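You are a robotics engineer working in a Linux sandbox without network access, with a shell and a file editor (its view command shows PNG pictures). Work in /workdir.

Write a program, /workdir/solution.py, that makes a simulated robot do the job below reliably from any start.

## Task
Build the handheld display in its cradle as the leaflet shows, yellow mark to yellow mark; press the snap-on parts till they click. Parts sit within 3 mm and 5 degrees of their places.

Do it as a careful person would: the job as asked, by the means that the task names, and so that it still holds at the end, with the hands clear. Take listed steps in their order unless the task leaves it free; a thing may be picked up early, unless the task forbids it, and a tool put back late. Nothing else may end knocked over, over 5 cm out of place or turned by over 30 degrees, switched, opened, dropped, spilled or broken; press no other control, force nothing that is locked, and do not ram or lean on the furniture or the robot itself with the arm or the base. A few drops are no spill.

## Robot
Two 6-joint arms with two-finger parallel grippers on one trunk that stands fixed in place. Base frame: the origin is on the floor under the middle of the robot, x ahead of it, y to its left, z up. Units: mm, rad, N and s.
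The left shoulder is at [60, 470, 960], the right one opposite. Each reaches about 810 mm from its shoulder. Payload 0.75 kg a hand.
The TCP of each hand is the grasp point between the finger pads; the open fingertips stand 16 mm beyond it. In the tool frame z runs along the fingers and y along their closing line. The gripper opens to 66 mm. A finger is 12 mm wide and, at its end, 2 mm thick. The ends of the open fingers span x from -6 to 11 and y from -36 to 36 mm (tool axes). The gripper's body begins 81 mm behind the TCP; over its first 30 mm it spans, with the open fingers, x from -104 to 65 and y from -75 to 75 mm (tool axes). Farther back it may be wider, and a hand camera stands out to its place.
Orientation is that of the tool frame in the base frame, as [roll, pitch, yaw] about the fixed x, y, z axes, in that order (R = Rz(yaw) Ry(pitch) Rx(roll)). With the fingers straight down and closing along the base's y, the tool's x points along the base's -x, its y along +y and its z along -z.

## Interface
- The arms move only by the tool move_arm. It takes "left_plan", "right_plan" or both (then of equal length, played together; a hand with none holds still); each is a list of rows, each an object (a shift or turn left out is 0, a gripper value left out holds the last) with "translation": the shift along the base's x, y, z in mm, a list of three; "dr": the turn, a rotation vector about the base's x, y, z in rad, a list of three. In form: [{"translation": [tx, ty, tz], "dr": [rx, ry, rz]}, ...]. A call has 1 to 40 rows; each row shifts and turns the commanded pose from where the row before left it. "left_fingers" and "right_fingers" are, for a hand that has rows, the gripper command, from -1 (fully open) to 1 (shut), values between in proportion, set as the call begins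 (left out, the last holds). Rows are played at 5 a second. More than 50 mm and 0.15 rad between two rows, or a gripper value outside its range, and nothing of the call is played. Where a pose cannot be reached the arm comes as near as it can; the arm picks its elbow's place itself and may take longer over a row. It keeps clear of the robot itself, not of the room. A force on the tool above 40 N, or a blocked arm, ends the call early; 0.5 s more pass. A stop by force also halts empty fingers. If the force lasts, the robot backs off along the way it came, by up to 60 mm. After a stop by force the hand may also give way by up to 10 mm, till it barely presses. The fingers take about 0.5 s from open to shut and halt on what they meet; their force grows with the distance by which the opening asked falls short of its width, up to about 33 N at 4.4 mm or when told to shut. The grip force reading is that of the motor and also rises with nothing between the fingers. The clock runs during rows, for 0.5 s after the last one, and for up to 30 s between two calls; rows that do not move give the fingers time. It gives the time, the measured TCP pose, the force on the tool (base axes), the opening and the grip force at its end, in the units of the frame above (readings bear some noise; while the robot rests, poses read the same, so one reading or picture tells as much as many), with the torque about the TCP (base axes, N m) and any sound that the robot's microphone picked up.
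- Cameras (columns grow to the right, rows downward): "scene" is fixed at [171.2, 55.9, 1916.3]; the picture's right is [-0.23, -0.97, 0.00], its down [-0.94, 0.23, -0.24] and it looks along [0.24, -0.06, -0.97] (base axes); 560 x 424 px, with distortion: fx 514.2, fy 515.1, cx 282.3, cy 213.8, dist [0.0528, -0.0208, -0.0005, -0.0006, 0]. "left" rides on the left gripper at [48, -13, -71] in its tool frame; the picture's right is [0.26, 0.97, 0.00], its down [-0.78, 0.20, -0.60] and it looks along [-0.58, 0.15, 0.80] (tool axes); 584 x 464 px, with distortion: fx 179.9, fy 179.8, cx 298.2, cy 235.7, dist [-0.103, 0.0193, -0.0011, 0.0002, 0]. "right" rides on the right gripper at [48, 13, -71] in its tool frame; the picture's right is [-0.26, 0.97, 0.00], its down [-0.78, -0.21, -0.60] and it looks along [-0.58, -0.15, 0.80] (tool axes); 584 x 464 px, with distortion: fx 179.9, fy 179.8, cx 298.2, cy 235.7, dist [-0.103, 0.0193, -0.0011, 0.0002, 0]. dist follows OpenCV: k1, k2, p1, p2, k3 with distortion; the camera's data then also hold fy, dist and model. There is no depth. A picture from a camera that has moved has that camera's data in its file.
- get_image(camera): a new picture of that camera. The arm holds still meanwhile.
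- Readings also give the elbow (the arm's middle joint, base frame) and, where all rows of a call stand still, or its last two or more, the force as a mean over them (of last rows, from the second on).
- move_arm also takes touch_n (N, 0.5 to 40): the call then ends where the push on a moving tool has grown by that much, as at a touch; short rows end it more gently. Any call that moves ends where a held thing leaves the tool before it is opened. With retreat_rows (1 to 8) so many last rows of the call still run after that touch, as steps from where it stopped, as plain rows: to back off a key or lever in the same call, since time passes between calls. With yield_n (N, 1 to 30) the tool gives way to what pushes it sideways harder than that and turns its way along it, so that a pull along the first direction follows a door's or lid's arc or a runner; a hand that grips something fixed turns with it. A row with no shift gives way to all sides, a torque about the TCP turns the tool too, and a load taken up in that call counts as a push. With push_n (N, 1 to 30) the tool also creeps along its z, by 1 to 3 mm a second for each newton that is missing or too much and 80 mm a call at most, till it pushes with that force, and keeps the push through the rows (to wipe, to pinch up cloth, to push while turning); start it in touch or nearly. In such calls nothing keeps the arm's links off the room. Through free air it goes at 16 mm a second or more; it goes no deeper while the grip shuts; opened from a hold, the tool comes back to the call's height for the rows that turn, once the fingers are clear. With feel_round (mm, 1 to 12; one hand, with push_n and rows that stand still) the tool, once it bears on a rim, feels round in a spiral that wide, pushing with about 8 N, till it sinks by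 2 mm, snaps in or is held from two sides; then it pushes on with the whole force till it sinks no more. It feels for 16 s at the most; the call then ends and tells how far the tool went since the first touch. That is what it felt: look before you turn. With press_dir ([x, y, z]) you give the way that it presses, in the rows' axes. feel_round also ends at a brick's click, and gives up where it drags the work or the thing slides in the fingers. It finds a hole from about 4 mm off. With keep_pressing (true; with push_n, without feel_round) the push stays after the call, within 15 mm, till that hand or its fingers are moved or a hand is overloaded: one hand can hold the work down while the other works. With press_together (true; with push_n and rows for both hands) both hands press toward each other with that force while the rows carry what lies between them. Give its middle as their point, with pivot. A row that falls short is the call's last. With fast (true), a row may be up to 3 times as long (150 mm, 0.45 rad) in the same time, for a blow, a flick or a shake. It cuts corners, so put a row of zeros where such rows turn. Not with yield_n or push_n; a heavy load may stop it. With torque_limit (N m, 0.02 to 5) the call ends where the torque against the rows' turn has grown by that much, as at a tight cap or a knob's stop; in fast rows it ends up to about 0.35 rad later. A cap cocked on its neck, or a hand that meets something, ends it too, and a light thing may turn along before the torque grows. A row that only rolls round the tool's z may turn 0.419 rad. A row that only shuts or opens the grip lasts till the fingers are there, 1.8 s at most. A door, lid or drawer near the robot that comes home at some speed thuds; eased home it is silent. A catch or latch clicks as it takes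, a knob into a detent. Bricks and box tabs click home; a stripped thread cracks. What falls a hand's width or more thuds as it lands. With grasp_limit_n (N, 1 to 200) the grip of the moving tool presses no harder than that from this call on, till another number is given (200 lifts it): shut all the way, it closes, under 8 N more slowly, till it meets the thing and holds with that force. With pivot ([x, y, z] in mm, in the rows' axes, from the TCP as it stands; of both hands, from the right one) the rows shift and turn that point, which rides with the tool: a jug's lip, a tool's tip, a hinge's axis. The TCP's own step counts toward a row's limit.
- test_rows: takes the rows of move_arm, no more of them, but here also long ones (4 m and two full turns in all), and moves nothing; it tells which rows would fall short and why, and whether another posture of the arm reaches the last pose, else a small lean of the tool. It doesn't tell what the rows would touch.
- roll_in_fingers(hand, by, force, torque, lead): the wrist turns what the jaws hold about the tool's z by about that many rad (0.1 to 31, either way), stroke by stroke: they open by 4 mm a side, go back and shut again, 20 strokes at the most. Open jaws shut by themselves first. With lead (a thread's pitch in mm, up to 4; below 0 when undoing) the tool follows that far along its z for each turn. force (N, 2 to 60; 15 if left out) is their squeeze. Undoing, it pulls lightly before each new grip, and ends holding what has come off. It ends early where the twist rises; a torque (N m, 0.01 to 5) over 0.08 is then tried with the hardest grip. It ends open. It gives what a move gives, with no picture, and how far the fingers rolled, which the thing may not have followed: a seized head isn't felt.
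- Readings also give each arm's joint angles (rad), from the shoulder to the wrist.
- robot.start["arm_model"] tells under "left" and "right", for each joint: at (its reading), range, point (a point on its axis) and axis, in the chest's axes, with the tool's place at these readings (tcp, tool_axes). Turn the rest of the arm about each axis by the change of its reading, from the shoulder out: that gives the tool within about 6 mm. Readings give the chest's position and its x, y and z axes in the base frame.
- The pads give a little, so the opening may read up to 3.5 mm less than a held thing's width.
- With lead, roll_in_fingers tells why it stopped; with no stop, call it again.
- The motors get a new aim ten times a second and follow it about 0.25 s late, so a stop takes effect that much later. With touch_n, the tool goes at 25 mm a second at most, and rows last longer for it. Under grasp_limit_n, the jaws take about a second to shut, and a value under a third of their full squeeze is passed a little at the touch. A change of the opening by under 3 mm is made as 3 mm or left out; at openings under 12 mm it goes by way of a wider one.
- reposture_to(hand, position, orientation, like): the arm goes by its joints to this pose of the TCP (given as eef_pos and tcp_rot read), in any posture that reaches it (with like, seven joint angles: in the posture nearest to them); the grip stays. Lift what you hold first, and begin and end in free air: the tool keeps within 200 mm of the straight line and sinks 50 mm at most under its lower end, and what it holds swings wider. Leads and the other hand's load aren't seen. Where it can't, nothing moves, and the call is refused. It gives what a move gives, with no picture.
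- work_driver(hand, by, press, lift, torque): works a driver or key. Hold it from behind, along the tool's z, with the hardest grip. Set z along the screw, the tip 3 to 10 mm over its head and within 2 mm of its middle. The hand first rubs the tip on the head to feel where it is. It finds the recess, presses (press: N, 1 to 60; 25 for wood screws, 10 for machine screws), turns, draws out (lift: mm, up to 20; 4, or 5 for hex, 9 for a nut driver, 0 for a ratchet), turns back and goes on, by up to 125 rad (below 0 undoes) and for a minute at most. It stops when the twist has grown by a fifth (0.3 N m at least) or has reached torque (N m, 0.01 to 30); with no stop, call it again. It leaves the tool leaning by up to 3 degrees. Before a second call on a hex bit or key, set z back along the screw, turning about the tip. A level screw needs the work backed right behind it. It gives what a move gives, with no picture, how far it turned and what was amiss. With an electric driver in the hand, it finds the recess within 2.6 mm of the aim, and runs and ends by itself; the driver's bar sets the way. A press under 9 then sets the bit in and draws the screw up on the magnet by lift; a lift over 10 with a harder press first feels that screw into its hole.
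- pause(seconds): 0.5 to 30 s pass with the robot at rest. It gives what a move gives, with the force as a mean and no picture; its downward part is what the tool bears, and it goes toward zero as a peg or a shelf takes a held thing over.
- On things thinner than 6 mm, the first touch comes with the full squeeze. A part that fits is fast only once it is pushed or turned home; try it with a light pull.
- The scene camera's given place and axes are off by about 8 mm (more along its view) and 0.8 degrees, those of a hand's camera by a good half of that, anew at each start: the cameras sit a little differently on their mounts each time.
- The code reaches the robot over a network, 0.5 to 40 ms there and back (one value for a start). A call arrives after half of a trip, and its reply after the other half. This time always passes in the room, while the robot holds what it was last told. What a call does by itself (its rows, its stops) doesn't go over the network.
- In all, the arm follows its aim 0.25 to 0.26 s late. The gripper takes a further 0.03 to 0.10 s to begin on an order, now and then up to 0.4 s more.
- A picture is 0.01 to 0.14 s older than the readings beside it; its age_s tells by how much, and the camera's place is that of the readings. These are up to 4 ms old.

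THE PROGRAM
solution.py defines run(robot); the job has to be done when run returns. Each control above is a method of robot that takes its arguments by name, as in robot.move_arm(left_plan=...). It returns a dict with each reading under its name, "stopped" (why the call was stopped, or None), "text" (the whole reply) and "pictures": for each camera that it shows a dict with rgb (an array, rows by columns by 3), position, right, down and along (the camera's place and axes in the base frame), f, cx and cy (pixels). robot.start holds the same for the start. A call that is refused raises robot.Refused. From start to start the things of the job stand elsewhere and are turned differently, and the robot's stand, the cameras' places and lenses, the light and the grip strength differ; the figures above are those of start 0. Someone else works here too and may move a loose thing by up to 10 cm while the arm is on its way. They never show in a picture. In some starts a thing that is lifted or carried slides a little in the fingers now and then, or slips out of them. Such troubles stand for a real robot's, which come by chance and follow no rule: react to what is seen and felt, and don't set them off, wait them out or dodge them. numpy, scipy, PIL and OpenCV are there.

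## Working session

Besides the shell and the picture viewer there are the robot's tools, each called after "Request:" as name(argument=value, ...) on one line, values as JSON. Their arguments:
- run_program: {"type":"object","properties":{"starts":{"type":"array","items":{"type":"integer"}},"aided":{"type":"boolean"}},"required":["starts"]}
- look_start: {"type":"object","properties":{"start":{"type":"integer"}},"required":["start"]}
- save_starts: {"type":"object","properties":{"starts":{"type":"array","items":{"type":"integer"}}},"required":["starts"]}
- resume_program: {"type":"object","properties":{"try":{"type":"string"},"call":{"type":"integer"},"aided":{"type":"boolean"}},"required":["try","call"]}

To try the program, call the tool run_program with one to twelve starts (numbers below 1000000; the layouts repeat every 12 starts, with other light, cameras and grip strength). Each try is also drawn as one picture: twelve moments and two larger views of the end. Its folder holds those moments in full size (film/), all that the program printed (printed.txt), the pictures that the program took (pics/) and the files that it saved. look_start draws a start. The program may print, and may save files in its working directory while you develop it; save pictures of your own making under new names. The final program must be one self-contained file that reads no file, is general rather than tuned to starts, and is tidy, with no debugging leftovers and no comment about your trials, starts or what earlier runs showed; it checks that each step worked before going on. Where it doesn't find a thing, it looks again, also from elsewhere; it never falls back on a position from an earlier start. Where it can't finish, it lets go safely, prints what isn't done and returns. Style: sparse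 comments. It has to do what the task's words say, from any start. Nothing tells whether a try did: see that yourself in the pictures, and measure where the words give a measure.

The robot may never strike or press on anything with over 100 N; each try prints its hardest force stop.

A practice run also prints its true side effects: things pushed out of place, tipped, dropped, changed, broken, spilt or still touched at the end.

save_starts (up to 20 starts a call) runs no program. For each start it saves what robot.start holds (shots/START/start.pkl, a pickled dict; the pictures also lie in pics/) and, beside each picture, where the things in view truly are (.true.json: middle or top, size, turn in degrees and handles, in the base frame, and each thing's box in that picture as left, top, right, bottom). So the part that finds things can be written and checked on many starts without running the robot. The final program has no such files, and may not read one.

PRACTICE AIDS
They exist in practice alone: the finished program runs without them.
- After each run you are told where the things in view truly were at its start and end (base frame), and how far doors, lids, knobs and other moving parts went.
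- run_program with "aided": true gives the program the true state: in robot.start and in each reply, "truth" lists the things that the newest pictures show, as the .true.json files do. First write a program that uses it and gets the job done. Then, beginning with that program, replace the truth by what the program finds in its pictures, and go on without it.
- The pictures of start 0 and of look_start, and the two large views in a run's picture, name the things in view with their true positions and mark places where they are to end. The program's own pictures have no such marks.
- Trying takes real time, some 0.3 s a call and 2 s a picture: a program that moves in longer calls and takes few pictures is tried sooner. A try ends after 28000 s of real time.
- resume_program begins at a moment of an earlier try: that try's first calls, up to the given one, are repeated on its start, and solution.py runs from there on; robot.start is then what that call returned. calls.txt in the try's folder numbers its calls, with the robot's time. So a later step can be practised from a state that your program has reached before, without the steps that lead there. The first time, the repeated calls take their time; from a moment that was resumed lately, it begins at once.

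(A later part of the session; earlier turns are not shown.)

```bash
cd /workdir && ls && wc -l src/*.py && cat mk.sh && cat devjob.py
```

```text
armfit.py
calib8.py
cmp.py
devjob.py
devlog.py
devtools.py
edit.py
exp1.py
exp10.py
exp2.py
exp3.py
exp4.py
exp5.py
exp6.py
exp7.py
exp8.py
exp9.py
fing1.py
fing2.py
fing3.py
kin.py
lib.py
m_cover.py
m_rest.py
m_shell.py
mdl.py
mk.sh
ov.py
pics
plot3.py
plot5.py
r1.py
r2.py
r3.py
r4.py
r5.py
replay.py
runs
shots
show.py
solution.py
src
start0
t1.py
t10.py
t11.py
t12.py
t13.py
t14.py
t15.py
t16.py
t17.py
t18.py
t19.py
t2.py
t20.py
t21.py
t22.py
t3.py
t4.py
t5.py
t6.py
t7.py
t8.py
t9.py
tmp
   93 src/a_head.py
   97 src/b_solids.py
  121 src/c_parts.py
  286 src/d_vision.py
   37 src/e_belief.py
  248 src/f_arm.py
  115 src/g_scene.py
  375 src/h_job.py
 1372 total
#!/bin/bash
# mk.sh LAST [checkpoint] [extra.py]
cd /workdir
{ for f in src/*.py; do cat $f; echo; echo; done; cat devjob.py; echo "LAST=$1; RESUME='${2:+/workdir/runs/$2}'"; [ -n "$3" ] && cat $3; } > solution.py
python3 -B -c "import solution"
import pickle as _pk, os as _os, time as _tm
np.set_printoptions(precision=1,suppress=True,linewidth=200)
class Log:
    def __init__(s,robot,n=0):
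        s.r=robot; s.start=robot.start; s.Refused=robot.Refused; s.f=open('log.pkl','wb'); s.n=n; s.tag=''
        s.put('start',{},robot.start)
    def put(s,name,k,r):
        s.last=r
        _pk.dump((s.n,name,s.tag,k,r),s.f); s.f.flush(); s.n+=1
    def __getattr__(s,name):
        def call(**k):
            r=getattr(s.r,name)(**k); s.put(name,k,r)
            t=r.get('text','')
            for key in ('sound','Sound','hear','click'):
                if key in t: say('   TEXT',[l for l in t.split('\n') if key in l][:2]);break
            return r
        return call
LOG=None;_F=None;_V=None
def say(*a):
    global _F
    if _F is None: _F=open('say.txt','w')
    print(LOG.n-1 if LOG else '',*a,file=_F,flush=True)
def _ids():
    d={id(v):('g',k) for k,v in globals().items() if isinstance(v,type) and v.__module__==Job.__module__}
    d.update({id(v):('s',k) for k,v in SHAPES.items()});d[id(LOG)]=('r',0)
    d.update({id(v[1]):('w',k) for k,v in WAITING.items() if v[1]})
    return d
def save(job,name):
    ids=_ids()
    class P(_pk.Pickler):
        def persistent_id(s,o): return ('t',STEPS.index(o)) if isinstance(o,Step) else ('n',0) if isinstance(o,(Fit,View)) else ids.get(id(o))
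    with open('cp_%s.pkl'%name,'wb') as f:
        _pk.dump(LOG.n-1,f);P(f).dump(job)
    say('CHECKPOINT',name)
def restore(path):
    class U(_pk.Unpickler):
        def persistent_load(s,p): return {'t':STEPS.__getitem__,'g':lambda k:globals()[k],'s':SHAPES.get,'r':lambda k:LOG,'w':lambda k:WAITING[k][1],'n':lambda k:None}[p[0]](p[1])
    with open(path,'rb') as f:
        n=_pk.load(f);job=U(f).load()
    if LOG: LOG.n=n+1
    return job
_measure=Scene.measure
def _m(self,arm,view,thing,*a,**k):
    global _V
    thing.surprise=0;T0=thing.pose();t=_tm.time()
    ok=_measure(self,arm,view,thing,*a,**k);f=thing.fit
    say('     see',thing.kind,'OK' if ok else 'NO','%.2f n%d s%.0f'%(f.score,f.count,thing.surprise),untwist(inv(T0)@f.frame)*[1,1,1,1e3,1e3,1e3])
    if _V is None: _V=open('fits.pkl','wb')
    if f.count>=5: _pk.dump((LOG.n-1,arm.side,thing.kind,ok,f.edges.uv+f.edges.normal*0,f.agree,view.T,f.frame,arm.hand(),arm.opening,[(t.kind,t.pose()) for t in self.things]),_V);_V.flush()
    return ok
Scene.measure=_m
def run(robot):
    global LOG
    LOG=robot=Log(robot)
    if 'arm_model' in robot.start and not RESUME:
        job=Job(robot);job.prepare();first=0
        for t in job.things: say(t.kind,t.T[:3,3],round(yaw_of(t.T)/DEG),round(getattr(t,'mark',0),2),round(getattr(t,'blueness',0),3))
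    else:
        job=restore(RESUME);first=int(RESUME.split('_')[-1][:-4].strip('p'))
    main(job,first)
def main(job,first):
    for k in range(first,LAST):
        if not (k==first and RESUME.endswith('p.pkl')):
            save(job,k);job.fit(STEPS[k])
        if STEPS[k].press is not None:
            save(job,'%dp'%k);job.snap(*job.way)
    save(job,LAST)
```

```bash
cd /workdir && cat src/a_head.py src/b_solids.py src/c_parts.py
```

```text
"""Assembles the handheld display in its cradle, guided by the two hand cameras."""
from collections import namedtuple
from copy import copy
from itertools import product

import cv2
import numpy as np
from numpy.lib.stride_tricks import sliding_window_view
from scipy.linalg import block_diag
from scipy.ndimage import gaussian_filter1d
from scipy.spatial import ConvexHull
from scipy.spatial.transform import Rotation

cv2.setNumThreads(1)
DEG = np.pi / 180
LEVER = np.array([1, 1, 1, 150, 150, 150])


# ---------------------------------------------------------------- poses (4 x 4, mm)

def pose(p=(0, 0, 0), rot=None):
    T = np.eye(4)
    T[:3, 3] = p
    if rot is not None:
        T[:3, :3] = rot
    return T


def rotation(v):
    return cv2.Rodrigues(np.asarray(v, float))[0]


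def twist(d):
    return pose(d[:3], rotation(d[3:]))


def untwist(T):
    return np.r_[T[:3, 3], Rotation.from_matrix(T[:3, :3]).as_rotvec()]


def gap(A, B):
    """The shift and the turn from A to B, in the base's axes."""
    return np.r_[B[:3, 3] - A[:3, 3], Rotation.from_matrix(B[:3, :3] @ A[:3, :3].T).as_rotvec()]


def inv(T):
    return pose(-T[:3, :3].T @ T[:3, 3], T[:3, :3].T)


def apply(T, pts):
    return np.asarray(pts, float) @ T[:3, :3].T + T[:3, 3]


def flat(x, y, z, yaw=0.0):
    return pose((x, y, z), rotation((0, 0, yaw)))


def leaning(heading, lean):
    """Tool axes with the camera's side towards `heading` and the fingers leaning that way by `lean`."""
    return rotation((0, 0, heading)) @ rotation((0, np.pi - lean, 0)) @ rotation((0, 0, np.pi))


def yaw_of(T):
    return np.arctan2(T[1, 0] - T[0, 1], T[0, 0] + T[1, 1])


def tilt_of(T):
    return np.arccos(np.clip(T[2, 2], -1, 1))


def shifted(T, d):
    return pose(T[:3, 3] + d, T[:3, :3])


def wrap(a, period=2 * np.pi):
    return (a + period / 2) % period - period / 2


def norm(v):
    return np.linalg.norm(v, axis=-1)


def adjoint(T):
    """Carries a twist from the frame T to the frame that T is given in."""
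    R, (x, y, z) = T[:3, :3], T[:3, 3]
    return np.block([[R, np.array([[0, -z, y], [z, 0, -x], [-y, x, 0]]) @ R], [np.zeros((3, 3)), R]])


def root(covariance):
    values, vectors = np.linalg.eigh(covariance)
    return vectors * np.sqrt(np.maximum(values, 0))


# ---------------------------------------------------------------- solid models

class Solid:
    """A convex body, less the convex bodies in `cuts`. A vague one looks too different in each light to go by."""

    def __init__(self, pts, colour=None, cuts=(), edges=True, vague=False):
        self.pts, self.cuts, self.has_edges, self.vague = np.asarray(pts, float), cuts, edges and not vague, vague
        self.colour = None if colour is None else np.asarray(colour, float)
        hull = ConvexHull(self.pts)
        eq = hull.equations
        face = (np.abs((eq[:, None] - eq[None]) * [1, 1, 1, 0.02]).max(2) < 2e-3).argmax(1)
        self.planes = eq[np.unique(face)]
        self.centre = (self.pts.min(0) + self.pts.max(0)) / 2
        self.radius = norm(self.pts - self.centre).max()
        self.edges = sorted((*sorted(np.delete(tri, k)), eq[i, :3].tolist(), eq[j, :3].tolist())
                            for i, tri in enumerate(hull.simplices) for k, j in enumerate(hull.neighbors[i])
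                            if face[i] < face[j])

    def span(self, origin, rays):
        """Where each ray enters and leaves, and the faces there."""
        slope = rays @ self.planes[:, :3].T
        slope[slope == 0] = 1e-12
        t = -(self.planes[:, :3] @ origin + self.planes[:, 3]) / slope
        near, far = np.where(slope < 0, t, -np.inf), np.where(slope > 0, t, np.inf)
        i, j, k = near.argmax(1), far.argmin(1), np.arange(len(rays))
        return near[k, i], far[k, j], self.planes[i, :3], self.planes[j, :3]

    def hit(self, origin, rays):
        t, leave, normal, _ = self.span(origin, rays)
        colour = np.tile(self.colour, (len(rays), 1))
        spans = [cut.span(origin, rays) for cut in self.cuts]
        for _ in range(min(len(spans), 2)):
            for cut, (t0, t1, _, n1) in zip(self.cuts, spans):
                inside = (t0 <= t + 1e-6) & (t1 > t)
                t[inside], normal[inside] = t1[inside], -n1[inside]
                colour[inside] = self.colour if cut.colour is None else cut.colour
        return np.where((t < leave) & (t > 0), t, np.inf), normal, colour


class Shape:
    """Solids in one frame, with points along their edges. The first solid is the main one."""

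    def __init__(self, solids, step=2.5, glossy=False):
        self.solids, self.face, self.glossy, self.light, rows = solids, solids[0].pts[:, 2].max(), glossy, 1.0, []
        for body in [b for s in solids for b in (s, *s.cuts) if b.has_edges]:
            for i, j, n0, n1 in body.edges:
                a, d = body.pts[i], body.pts[j] - body.pts[i]
                count = max(1, int(norm(d) / step + 0.37))
                rows += [[*(a + d * (k + 0.5) / count), *(d / count), *n0, *n1] for k in range(count)]
        rows = np.array(rows).reshape(-1, 4, 3)
        self.pts, self.along, self.n0, self.n1 = rows.transpose(1, 0, 2)
        self.sharp = (self.n0 * self.n1).sum(1) < 0.8
        self.corners = np.vstack([s.pts for s in solids])
        self.low, self.high = self.corners.min(0), self.corners.max(0)


def loft(*layers):
    return [(x, y, z) for outline, z in layers for x, y in outline]


def rect(length, width, x=0.0, y=0.0, corner=0.0):
    a, b = length / 2, width / 2
    if not corner:
        return [(x + sx * a, y + sy * b) for sx in (-1, 1) for sy in (-1, 1)]
    return [(x + sx * (a - corner + corner * np.cos(t)), y + sy * (b - corner + corner * np.sin(t)))
            for sx in (-1, 1) for sy in (-1, 1) for t in np.linspace(0, np.pi / 2, 4)]


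def disc(diameter, x=0.0, y=0.0):
    n = 12 if diameter < 10 else 20 if diameter < 25 else 32
    r = diameter / 2 / np.cos(0.8 * np.pi / n)
    return [(x + r * np.cos(t), y + r * np.sin(t)) for t in np.arange(n) * 2 * np.pi / n]


def slab(outline, z0, z1, *looks, **options):
    return Solid(loft((outline, z0), (outline, z1)), *looks, **options)


def cast(scene, origin, rays):
    """Depth, shaded colour and index in `scene` (-1: the bench, -2: something vague) along unit rays."""
    depth = np.where(rays[:, 2] < -1e-3, (BENCH_Z - origin[2]) / np.minimum(rays[:, 2], -1e-3), 1e6)
    colour, owner = np.tile(np.array(BENCH, float), (len(rays), 1)), np.full(len(rays), -1)
    for index, (shape, T) in enumerate(scene):
        o, local = apply(inv(T), origin), rays @ T[:3, :3]
        for solid in shape.solids:
            v = solid.centre - o
            reach = v @ v - solid.radius ** 2
            near = np.flatnonzero(local @ v > np.sqrt(reach)) if reach > 0 else np.arange(len(rays))
            if len(near):
                t, normal, albedo = solid.hit(o, local[near])
                first = t < depth[near]
                k = near[first]
                depth[k], owner[k] = t[first], -2 if solid.vague else index
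                colour[k] = shape.light * albedo[first] * (0.6 + 0.4 * np.maximum(normal[first] @ T[2, :3], 0))[:, None]
    return depth, colour, owner


# ---------------------------------------------------------------- the parts (x towards the yellow end, foot at z = 0)

BENCH_Z = 740.0
BENCH, FOAM, PINK = (45, 135, 125), (68, 68, 73), (240, 170, 190)
WHITE, YELLOW, RED, BLACK = (245, 245, 240), (238, 212, 70), (228, 85, 82), (15, 15, 15)
SIDES = (-1, 1)
POSTS = [(60 * i, 15 * j) for i in SIDES for j in SIDES]


def guide(length, width, x, y, z0, z1, z2, vague=False):
    """A white bar with a roof."""
    ridge = rect(length, 0.2, x, y) if length > width else rect(0.2, width, x, y)
    return Solid(loft((rect(length, width, x, y), z0), (rect(length, width, x, y), z1), (ridge, z2)), WHITE, vague=vague)


def cradle_shape():
    return Shape([slab(rect(196.2, 103.3), 0, 8.5, (205, 212, 215)), slab(rect(10, 40, 91.2), 8.5, 8.7, (240, 228, 110)),
                  *(guide(7, 43.5, 79.6 * i, 0, 8.5, 13.9, 18.9, True) for i in SIDES),
                  *(guide(27, 7, 57 * i, 33.15 * j, 8.5, 13.9, 18.9, True) for i in SIDES for j in SIDES),
                  *(slab(disc(3.6, 90.5 * i, 44.3 * j), 8.5, 8.8, (70, 72, 75)) for i in SIDES for j in SIDES)])


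def shell_shape():
    grey, dark = (95, 100, 108), (60, 64, 70)
    return Shape([
        slab(rect(150, 57.7, corner=4), 0.5, 12.8, grey, [slab(rect(144.4, 52, corner=1.5), 3.7, 12.81, edges=False)]),
        slab(disc(35, 30.2), 3.7, 6.5, (125, 130, 138), [slab(disc(29.4, 30.2), 3.69, 6.51, dark)]),
        slab(rect(6.2, 24.3, 2.2), 3.7, 4.5, RED), slab(rect(3, 24, 74), 8, 14.4, YELLOW),
        *(slab(disc(4.7, *p), 3.7, 21.5, (125, 100, 25)) for p in POSTS),
        *(Solid(loft((disc(4.7, *p), 21.5), (disc(2.4, *p), 24)), (200, 160, 60)) for p in POSTS),
        *(slab(rect(1.7, 44.5, 71.5 * i), 3.7, 15.2, dark, edges=False) for i in SIDES),
        *(slab(rect(23.7, 1.7, 58 * i, 25.1 * j), 3.7, 15.2, dark, edges=False) for i in SIDES for j in SIDES)])


def board_shape():
    steel = (185, 190, 190)
    keys = [body for y in (-16, 0, 16) for body in (
        slab(rect(8, 8, 27, y), 1.6, 7.5, steel), slab(disc(6.6, 27, y), 7.5, 19.7, (45, 45, 48)),
        slab(disc(4.5, 27, y), 19.7, 24.4, WHITE))]
    return Shape([
        slab(rect(137, 46), 0, 1.6, (58, 140, 85), [slab(disc(5.6, *p), -0.01, 1.61) for p in POSTS]),
        *(guide(2.7, 16, x, 0, 1.6, 4, 6.2) for x in (-50.3, 10.3)),
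        *(guide(12, 2.7, x, 17.5 * j, 1.6, 4, 6.2) for x in (-40, 0) for j in SIDES),
        slab(rect(14, 14, -30), 1.6, 1.7, (75, 75, 80)), *keys, slab(rect(14, 12, 54), 1.6, 9.3, steel),
        slab(disc(8.5, 54), 9.3, 19.2, (110, 140, 130)), slab(disc(4.4, 54), 19.2, 28.6, (150, 160, 160))])


def frame_shape():
    notches = [slab(rect(21.4, 6.72, 0, 19.65 * j), 3.19, 12.01) for j in SIDES]
    return Shape([slab(rect(68, 46), 3.2, 12, WHITE, [slab(rect(59.2, 41.2), 5.8, 12.01, WHITE, edges=False), *notches]),
                  slab(rect(56, 31), 0, 3.2, WHITE)])


def bezel_shape():
    return Shape([slab(rect(72.4, 50.4), 4, 5, (135, 150, 155), [slab(rect(54, 35), 3.99, 5.01)]),
                  slab(rect(72.4, 50.4), 0, 4, (80, 85, 90), [slab(rect(70, 48), -0.01, 4.01)])])


def cover_shape():
    holes = [disc(11.6, 54), rect(54, 35, -20), *(disc(9.6, 27, y) for y in (-16, 0, 16))]
    return Shape([slab(rect(150, 58), 0, 22, (242, 180, 90), [
        *(slab(hole, 19.9, 22.01) for hole in holes), slab(rect(145, 53), -0.01, 20, (90, 60, 30), edges=False)])])


def finger_shape(side):
    def across(x, z):
        return [(x, side * (-0.1 + (16 - z) * 0.0918), z), (x, side * (1.94 + (16 - z) * 0.405), z)]

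    wedge = [p for x, z in ((4.3, 16), (-5.4, 16), (16.1, -40), (14, -50), (-28.2, -50)) for p in across(x, z)]
    knuckle = [(x, side * y, z) for x, z in disc(18.3, 14.6, -49.8) for y in (6.5, 24.9 - (z + 49.8) / 10)]
    heel = [(x, side * y, z) for y in (5.5, 25)
            for x, z in ((-27.5, -47), (-29.6, -54.5), (-27, -57), (-21, -58.8), (15, -58.8), (15, -47))]
    stem = [(x, side * y, z) for x in (-22, 14) for y in (6.7, 26) for z in (-55, -85)]
    return Shape([Solid(np.add(pts, (3.1, 0, 0.5)), BLACK, edges=sharp)
                  for pts, sharp in ((wedge, True), (knuckle, True), (heel, False), (stem, False))], 1.5)


def cap_shape(colour):
    return Shape([slab(disc(12.8), 0, 12, colour)], 1.5)


SHAPES = {
    "cradle": cradle_shape(),
    "shell": shell_shape(),
    "speaker": Shape([slab(disc(28), 0, 9.9, (190, 200, 200)), slab(disc(24.3), 9.9, 10, (72, 75, 78))]),
    "battery": Shape([slab(rect(44, 33.5, -2.8), 0, 9.8, (90, 145, 230)), slab(rect(5.6, 33.5, 22), 0, 9.8, RED)]),
    "spacer": Shape([slab(disc(12), 0, 13, WHITE, [slab(disc(5.5), -0.01, 13.01, (110, 110, 110))])], 1.5),
    "board": board_shape(),
    "frame": frame_shape(),
    "light guide": Shape([slab(rect(58, 40), 0, 3, (190, 230, 245))]),
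    "diffuser": Shape([slab(rect(58, 40), 0, 1, WHITE)]),
    "screen": Shape([slab(rect(58, 40), 0, 2, (38, 42, 46)), slab(rect(4.2, 28.4, -26.9), 2, 2.2, (215, 160, 50))],
                    glossy=True),
    "bezel": bezel_shape(),
    "cover": cover_shape(),
    "red cap": cap_shape(RED),
    "yellow cap": cap_shape(YELLOW),
    "green cap": cap_shape((80, 185, 110)),
    "knob": Shape([slab(disc(21.5), 0, 15.9, (35, 37, 42)), slab(disc(21.4), 15.9, 16, (70, 70, 75))], 1.5),
}
FINGERS = [finger_shape(side) for side in SIDES]


def rest(pedestal=None, height=0):
    """What lies right under a part that waits on a foam holder."""
    solids = [slab(rect(190, 120) if pedestal else rect(60, 60), -height - 5, -height, FOAM, edges=False)]
    if pedestal:
        solids.append(slab(rect(*pedestal), -height, 4 if height < 12 else 0, PINK))
    return [(Shape([*solids, slab(rect(1, 1), -height - 3, -height - 2, FOAM)]), np.eye(4))]


# for each part: the height of its foot while it waits, what it waits on, and the turn after which it looks alike
WAITING = {
    "cradle": (740, [], 2 * np.pi), "shell": (740, [], 2 * np.pi), "cover": (740, [], 2 * np.pi),
    "battery": (740, [], 2 * np.pi), "speaker": (740, [], 0),
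    "board": (757, rest((120, 34), 12), 2 * np.pi), "frame": (757, rest((56, 34), 12), np.pi),
    "light guide": (757, rest((46, 28), 12), np.pi), "diffuser": (757, rest((46, 28), 12), np.pi),
    "screen": (757, rest((46, 28), 12), 2 * np.pi), "bezel": (753, rest((60, 38), 8), np.pi),
    **{kind: (746, rest(), 0) for kind in ("spacer", "red cap", "yellow cap", "green cap", "knob")}}
```

```bash
cd /workdir && cat src/d_vision.py src/e_belief.py
```

```text
# ---------------------------------------------------------------- fitting models to pictures

class View:
    """A picture, its lens and the best known pose of its camera."""
    lenses = {}

    def __init__(self, picture):
        self.rgb = np.asarray(picture["rgb"], np.float32)
        self.f = np.array([picture["f"], picture.get("fy", picture["f"])])
        self.c = np.array([picture["cx"], picture["cy"]])
        self.dist = np.array(picture.get("dist", [0] * 5), float)
        self.size = np.array(self.rgb.shape[1::-1])
        axes = np.array([picture["right"], picture["down"], picture["along"]], float).T
        self.T = pose(picture["position"], Rotation.from_matrix(axes).as_matrix())
        self.blurred = {}

    def pixels(self, q):
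        z = np.maximum(q[..., 2], 0.2 * norm(q[..., :2]) + 1e-6)
        x, y = q[..., 0] / z, q[..., 1] / z
        k1, k2, p1, p2, k3 = self.dist
        r = x * x + y * y
        gain = 1 + r * (k1 + r * (k2 + r * k3))
        return np.stack([x * gain + 2 * p1 * x * y + p2 * (r + 2 * x * x),
                         y * gain + 2 * p2 * x * y + p1 * (r + 2 * y * y)], -1) * self.f + self.c

    def project(self, pts):
        return self.pixels(apply(inv(self.T), pts))

    def rays(self, uv):
        key = (*self.f, *self.c, *self.dist)
        if key not in self.lenses:
            grid = np.stack(np.meshgrid(*map(np.arange, self.size)), -1).reshape(-1, 1, 2).astype(np.float32)
            K = np.array([[self.f[0], 0, self.c[0]], [0, self.f[1], self.c[1]], [0, 0, 1]])
            xy = cv2.undistortPointsIter(grid, K, self.dist, None, None, (cv2.TERM_CRITERIA_COUNT, 30, 0))
            self.lenses[key] = xy.reshape(*self.size[::-1], 2)
        xy = lookup(self.lenses[key], uv).astype(float)
        d = np.concatenate([xy, np.ones_like(xy[..., :1])], -1) @ self.T[:3, :3].T
        return d / norm(d)[..., None]

    def shows(self, uv, margin=3):
        """The gripper's body may fill the lowest fifth of a picture."""
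        return ((uv > margin) & (uv < self.size * [1, 0.8] - 1 - margin)).all(-1)

    def image(self, scale):
        if scale not in self.blurred:
            self.blurred[scale] = cv2.GaussianBlur(self.rgb, (0, 0), 0.6 * scale) if scale > 1 else self.rgb
        return self.blurred[scale]


def lookup(image, uv):
    pts = np.asarray(uv, np.float32).reshape(-1, 2)
    padded = np.vstack([pts, np.zeros((1024 - len(pts) % 1024, 2), np.float32)]).reshape(-1, 1024, 2)
    out = cv2.remap(image, padded, None, cv2.INTER_LINEAR, borderMode=cv2.BORDER_REPLICATE)
    return out.reshape(-1, *image.shape[2:])[:len(pts)].reshape(*np.shape(uv)[:-1], *image.shape[2:])


class Edges:
    """The visible edge points of the bodies in `group`, each with the colour profile expected across it."""
    TAPS = np.arange(-3.25, 3.3, 0.5)

    def __init__(self, view, group, others=(), scale=1, most=900):
        self.view, self.scale, eye = view, scale, view.T[:3, 3]
        parts = []
        for index, (shape, T) in enumerate(group):
            sight = shape.pts - apply(inv(T), eye)
            k = np.flatnonzero(shape.sharp | ((shape.n0 * sight).sum(1) * (shape.n1 * sight).sum(1) < 0))
            parts.append(np.c_[apply(T, shape.pts[k]), shape.along[k] @ T[:3, :3].T, np.full(len(k), index), k])
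        parts = np.vstack(parts)
        parts = parts[view.shows(view.project(parts[:, :3]), 4 * scale)]
        scene = [*group, *others]
        sight = parts[:, :3] - eye
        parts = parts[cast(scene, eye, sight / norm(sight)[:, None])[0] > norm(sight) - 0.7]
        uv = view.project(parts[:, :3])
        tangent = (view.project(parts[:, :3] + 0.01 * parts[:, 3:6]) - uv) * 100
        length = norm(tangent) + 1e-6
        spacing = max(2.0 * scale, length.sum() / most)
        keep = np.diff(np.cumsum(np.minimum(length / spacing, 1)) // 1, prepend=0) > 0
        parts, uv, tangent = parts[keep], uv[keep], (tangent / length[:, None])[keep]
        normal = tangent[:, ::-1] * [1, -1]

        taps = uv[:, None] + normal[:, None] * self.TAPS[:, None] * scale
        depth, colour, owner = cast(scene, eye, view.rays(taps).reshape(-1, 3))
        depth, owner = depth.reshape(-1, 14), owner.reshape(-1, 14)
        far = norm(parts[:, :3] - eye)[:, None]
        own = ((owner == parts[:, 6:7]) & (np.abs(depth - far) < 0.03 * scale * far))[:, 6:8].any(1)
        covered = ((owner >= len(group)) & (depth < far - 1) | (owner == -2)).any(1) | ~view.shows(taps, 0).all(1)
        colour = colour.reshape(-1, 14, 3)
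        step = norm(colour[:, 7] - colour[:, 6])
        slope = gaussian_filter1d(np.diff(colour, axis=1), 1.7, axis=1, mode="constant")
        k = own & ~covered & (step > 8)
        self.pts, self.source = parts[k, :3], parts[k, 6:].astype(int)
        self.uv, self.normal, self.tangent, self.slope = uv[k], normal[k], tangent[k], slope[k]
        self.contrast = np.sqrt((self.slope ** 2).sum((1, 2)))
        self.weight = self.contrast / (self.contrast + 25)

    def response(self, reach):
        """How well each profile matches the picture at shifts of half a scaled pixel, within +-reach steps."""
        along = np.arange(-reach - 6.5, reach + 7) * 0.5 * self.scale
        line = self.uv[:, None] + self.normal[:, None] * along[:, None]
        image = self.view.image(self.scale)
        seen = sum(lookup(image, line + self.tangent[:, None] * k * self.scale) for k in (-0.8, 0, 0.8)) / 3
        seen = sliding_window_view(np.diff(seen, axis=1), 13, axis=1)
        window = np.exp(-0.5 * (np.arange(-6, 7) / 4.0) ** 2).astype(np.float32)
        match = np.einsum("nscw,nwc->ns", seen, (self.slope * window[:, None]).astype(np.float32))
        energy = np.einsum("nscw,w->ns", seen * seen, window)
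        expected = np.sqrt(np.einsum("nwc,w->n", self.slope ** 2, window))[:, None]
        match = match / expected / np.sqrt(energy + 4 + (0.2 * expected) ** 2)
        return np.where(self.view.shows(line[:, 6:-7], 0), match, 0)

    def bleed(self):
        """Which way, and how much, each edge is pushed by a bright side that is overexposed."""
        behind, ahead = (lookup(self.view.rgb, self.uv + side * 2.5 * self.normal).mean(1) for side in SIDES)
        return np.clip((behind - ahead) / 60, -1, 1) * np.clip((np.maximum(behind, ahead) - 225) / 25, 0.25, 1)

    def jacobian(self, frame):
        """Pixels across each edge for a small twist of the group in `frame`."""
        local = apply(inv(frame), self.pts)
        steps = np.diag([0.01] * 3 + [1e-4] * 3)
        return np.stack([((self.view.project(apply(frame @ twist(d), local)) - self.uv) * self.normal).sum(1) / d.sum()
                         for d in steps], 1)


def peaks(table, centre, width):
    """Per row: place (in steps from the middle) and height of the best peak near `centre`."""
    reach = table.shape[1] // 2
    steps = np.arange(-reach, reach + 1)
    is_peak = np.zeros(table.shape, bool)
    is_peak[:, 1:-1] = (table[:, 1:-1] >= table[:, :-2]) & (table[:, 1:-1] > table[:, 2:])
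    best = np.where(is_peak, table * np.exp(-0.5 * ((steps - centre[:, None]) / width) ** 2), 0).argmax(1)
    best, rows = np.clip(best, 1, 2 * reach - 1), np.arange(len(table))
    a, b, c = table[rows, best - 1], table[rows, best], table[rows, best + 1]
    return (best - reach + np.clip(0.5 * (a - c) / np.minimum(a - 2 * b + c, -1e-6), -1, 1),
            np.where(is_peak[rows, best], np.maximum(b, 0), 0))


def search(table, J, weight, spread):
    """The twist within the prior `spread` that puts most edges on a response."""
    reach, rows, rng = table.shape[1] // 2, np.arange(len(table)), np.random.default_rng(0)
    gain = np.pad(np.maximum(table, 0) ** 2 * weight[:, None], ((0, 0), (1, 1))) / weight.sum()
    gain, J = gaussian_filter1d(gain, 1.0, axis=1), (J @ spread).astype(np.float32)
    best = np.zeros((1, 6))
    for width in (1.1, 0.45, 0.2, 0.08):
        trial = np.vstack([best, best[rng.integers(len(best), size=1200)] + width * rng.standard_normal((1200, 6))])
        index = np.clip(np.rint(trial.astype(np.float32) @ J.T).astype(int) + reach + 1, 0, 2 * reach + 2)
        best = trial[np.argsort(0.004 * (trial ** 2).sum(1) - gain[rows, index].sum(1))[:12]]
    return spread @ best[0]


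BLEED = 0.8


class Fit:
    """Moves `group` as one body till its edges lie on the picture's.

    `doubt` is the covariance of a twist in `frame` beforehand. The picture alone says: info @ twist = pull.
    """

    def __init__(self, view, group, frame, doubt, others=()):
        doubt = doubt + np.diag([1e-4] * 3 + [1e-8] * 3)
        prior, spread = np.linalg.inv(doubt), root(doubt)
        self.frame, self.score, self.count = frame, 0.0, 0
        play = norm(spread[:3]).max() * view.f[0] / norm(frame[:3, 3] - view.T[:3, 3])
        size = np.ptp(view.project(np.vstack([apply(T, s.corners) for s, T in group])), axis=0).min()
        scales = (4, 2, 1, 1) if play > 6 and size > 60 else (2, 1, 1) if play > 1.5 and size > 25 else (1, 1)
        for stage, scale in enumerate(scales):
            move = self.frame @ inv(frame)
            edges = Edges(view, [(s, move @ T) for s, T in group], others, scale, 350 if scale > 1 else 800)
            self.count = len(edges.pts)
            if self.count < 5:
                self.score = 0.0
                break
            J = edges.jacobian(self.frame) * 2 / scale
            reach = int(np.clip(2.6 * norm(J @ spread).max(), 8, 40)) if stage == 0 else 8
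            table = edges.response(reach)
            if group[0][0].glossy:
                table = np.maximum(table, -0.75 * table)
            d = np.r_[search(table, J, edges.weight, spread) if stage == 0 else np.zeros(6), BLEED]
            J, belief = np.c_[J, edges.bleed() / scale], block_diag(prior, BLEED ** -2)
            expected = np.r_[-untwist(inv(frame) @ self.frame), BLEED]
            for width in (3.0, 2.5, 2.0, 1.5, 1.5):
                at, height = peaks(table, J @ d, 1.5 * width)
                w = edges.weight * height ** 2 / (1 + ((at - J @ d) / width) ** 2) ** 2 * min(1.0, 60 / self.count)
                info = (J.T * w) @ J
                d = np.linalg.solve(info + belief, (J.T * w) @ at + belief @ expected)
            self.frame = self.frame @ twist(d[:6])
            self.info = info[:6, :6] - np.outer(info[6, :6], info[6, :6]) / (info[6, 6] + belief[6, 6])
            self.pull = (self.info + prior) @ untwist(inv(frame) @ self.frame)
            self.edges, self.miss, self.bled = edges, (at - J @ d) * scale / 2, d[6]
            self.agree = height * np.exp(-0.5 * (self.miss / (0.9 * scale)) ** 2)
            self.score = float(self.agree @ edges.weight / edges.weight.sum())


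def tint(rgb):
    rgb = np.asarray(rgb, float) + 15
    return rgb / rgb.sum(-1, keepdims=True) - 1 / 3


def colours(view, shape, T, others):
    """Seen and expected colours at points on a body, and which points lie on it and which beside it."""
    uv = view.project(apply(T, shape.corners))
    low, high = uv.min(0), uv.max(0)
    uv = np.stack(np.meshgrid(*np.linspace(low - 4, high + 4, 40).T), -1).reshape(-1, 2)
    uv = uv[view.shows(uv)]
    _, expected, owner = cast([(shape, T), *others], view.T[:3, 3], view.rays(uv))
    return lookup(view.rgb, uv), expected, owner == 0, (owner != 0) & (expected.max(1) > 20)


def shaded(view, shape, T, others):
    """The shape as dim as it looks in the shadow of the fingers."""
    seen, expected, on, _ = colours(view, shape, T, others)
    shape = copy(shape)
    if on.sum() > 60:
        shape.light = np.clip(np.median(seen[on].sum(1) / expected[on].sum(1)), 0.2, 1)
    return shape


def likeness(view, shape, T, others):
    seen, expected, on, beside = colours(view, shape, T, others)
    if on.sum() < 60:
        return 0.0
    light = np.log((seen.sum(1) + 60) / (expected.sum(1) + 60))
    seen, expected = tint(seen), tint(expected)
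    strength = np.clip((seen * expected).sum(1) / (norm(expected) ** 2 + 1e-6), 0.55, 1.4)
    match = np.exp(-(norm(seen - strength[:, None] * expected) / 0.07) ** 2 - (light / 0.9) ** 2)
    _, hue, share = np.unique(np.rint(expected[on] * 7) @ (1, 10, 100), return_inverse=True, return_counts=True)
    return np.average(match[on], weights=share[hue] ** -0.6) * (0.5 + 0.5 * match[beside].sum() / max(beside.sum(), 1))


def slopes(image):
    """Colour gradients along x and y, of unit length where they are strong."""
    image = cv2.GaussianBlur(np.asarray(image, np.float32), (0, 0), 1.0)
    gx, gy = cv2.Sobel(image, -1, 1, 0, scale=1 / 8), cv2.Sobel(image, -1, 0, 1, scale=1 / 8)
    size = np.sqrt((gx * gx + gy * gy).sum(2, keepdims=True) + 12)
    return gx / size, gy / size


def sketch(bodies, eye, centre, cells):
    """The colours that `eye` would see through a level grid round `centre`."""
    rays = np.stack([*np.meshgrid(cells, cells), np.zeros((len(cells),) * 2)], -1).reshape(-1, 3) + centre - eye
    return cast(bodies, eye, rays / norm(rays)[:, None])[1].reshape(len(cells), -1, 3).astype(np.float32)


def sightings(view, shape, foot, ground, period, count):
    """The flat poses at which the body best matches the picture, laid out on the plane of the body's top."""
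    radius, eye, top = norm(shape.corners[:, :2]).max(), view.T[:3, 3], foot + shape.face
    step = float(np.clip(radius / 14, 1.3, 4))
    half, reach = int(radius / step) + (4 if period else 9), 1.1 * (eye[2] - top) + radius
    cells, span = np.arange(-half, half + 1) * step, np.arange(-reach - 8 * step, reach + 8 * step, step)
    pts = np.stack([*np.meshgrid(eye[0] + span, eye[1] + span), np.full((len(span),) * 2, top)], -1)
    uv, mask = view.project(pts), np.ones(view.rgb.shape[:2], np.float32)
    for solid, U in ((solid, U) for s, U in view.fingers for solid in s.solids):
        cv2.fillConvexPoly(mask, cv2.convexHull(view.project(apply(U, solid.pts)).astype(np.int32)), 0)
    clear = (view.shows(uv) * lookup(cv2.erode(mask, np.ones((9, 9))), uv))[..., None]
    seen = [g * clear for g in slopes(lookup(view.image(2 if step > 2 else 1), uv))]
    pts = pts[half:-half, half:-half]
    best, turn = np.zeros(pts.shape[:2], np.float32), np.zeros(pts.shape[:2])

    def match(plan, rows, columns):
        model = slopes(plan)
        window = np.s_[rows[0]:rows[-1] + len(cells), columns[0]:columns[-1] + len(cells)]
        return (sum(cv2.matchTemplate(a[window], b, cv2.TM_CCORR) for a, b in zip(seen, model))
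                / (np.square(model).sum() + 10))

    def bodies(x, y):
        return [(shape, flat(x, y, foot)), *((s, flat(x, y, foot) @ U) for s, U in ground)]

    everywhere = np.arange(len(pts))
    if period:
        plan = sketch(bodies(0, 0), np.array([0, 0, top + 3000]), (0, 0, top), cells)
        for yaw in np.arange(0, period, 2 * step / radius):
            M = cv2.getRotationMatrix2D((half, half), -yaw / DEG, 1)
            score = match(cv2.warpAffine(plan, M, plan.shape[:2], borderMode=cv2.BORDER_REPLICATE), *[everywhere] * 2)
            best, turn = np.maximum(best, score), np.where(score > best, yaw, turn)
    else:
        for rows, columns in product(np.array_split(everywhere, 6), repeat=2):
            centre = pts[rows[len(rows) // 2], columns[len(columns) // 2]]
            best[np.ix_(rows, columns)] = match(sketch(bodies(*centre[:2]), eye, centre, cells), rows, columns)
    found = []
    for _ in range(count):
        row, column = np.unravel_index(best.argmax(), best.shape)
        if best[row, column] > 0.15:
            found.append(flat(*pts[row, column, :2], foot, turn[row, column]))
        cv2.circle(best, (int(column), int(row)), int(0.6 * radius / step) + 3, 0, -1)
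    return found


# ---------------------------------------------------------------- what is known

class Belief:
    """One Kalman filter over the errors of both arms and of every thing's pose."""

    def __init__(self):
        self.P, self.members = np.zeros((0, 0)), []

    def join(self, member, sigmas):
        n = len(self.P)
        self.P = block_diag(self.P, np.diag(np.square(sigmas)))
        self.members.append(member)
        return slice(n, len(self.P))

    def rows(self, *blocks):
        H = np.zeros((len(blocks[0][1]), len(self.P)))
        for slot, block in blocks:
            H[:, slot] += block
        return H

    def loosen(self, slot, sigmas):
        self.P[slot, slot] += np.diag(np.square(sigmas))

    def rewrite(self, slot, H):
        """The errors in `slot` become H times the present errors."""
        self.P[slot] = H @ self.P
        self.P[:, slot] = self.P @ H.T

    def update(self, H, miss, noise):
        gain = np.linalg.solve(H @ self.P @ H.T + noise, H @ self.P).T
        change = gain @ miss
        self.P -= gain @ H @ self.P
        self.P = (self.P + self.P.T) / 2
        for member in self.members:
            member.correct(change[member.slot])
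```

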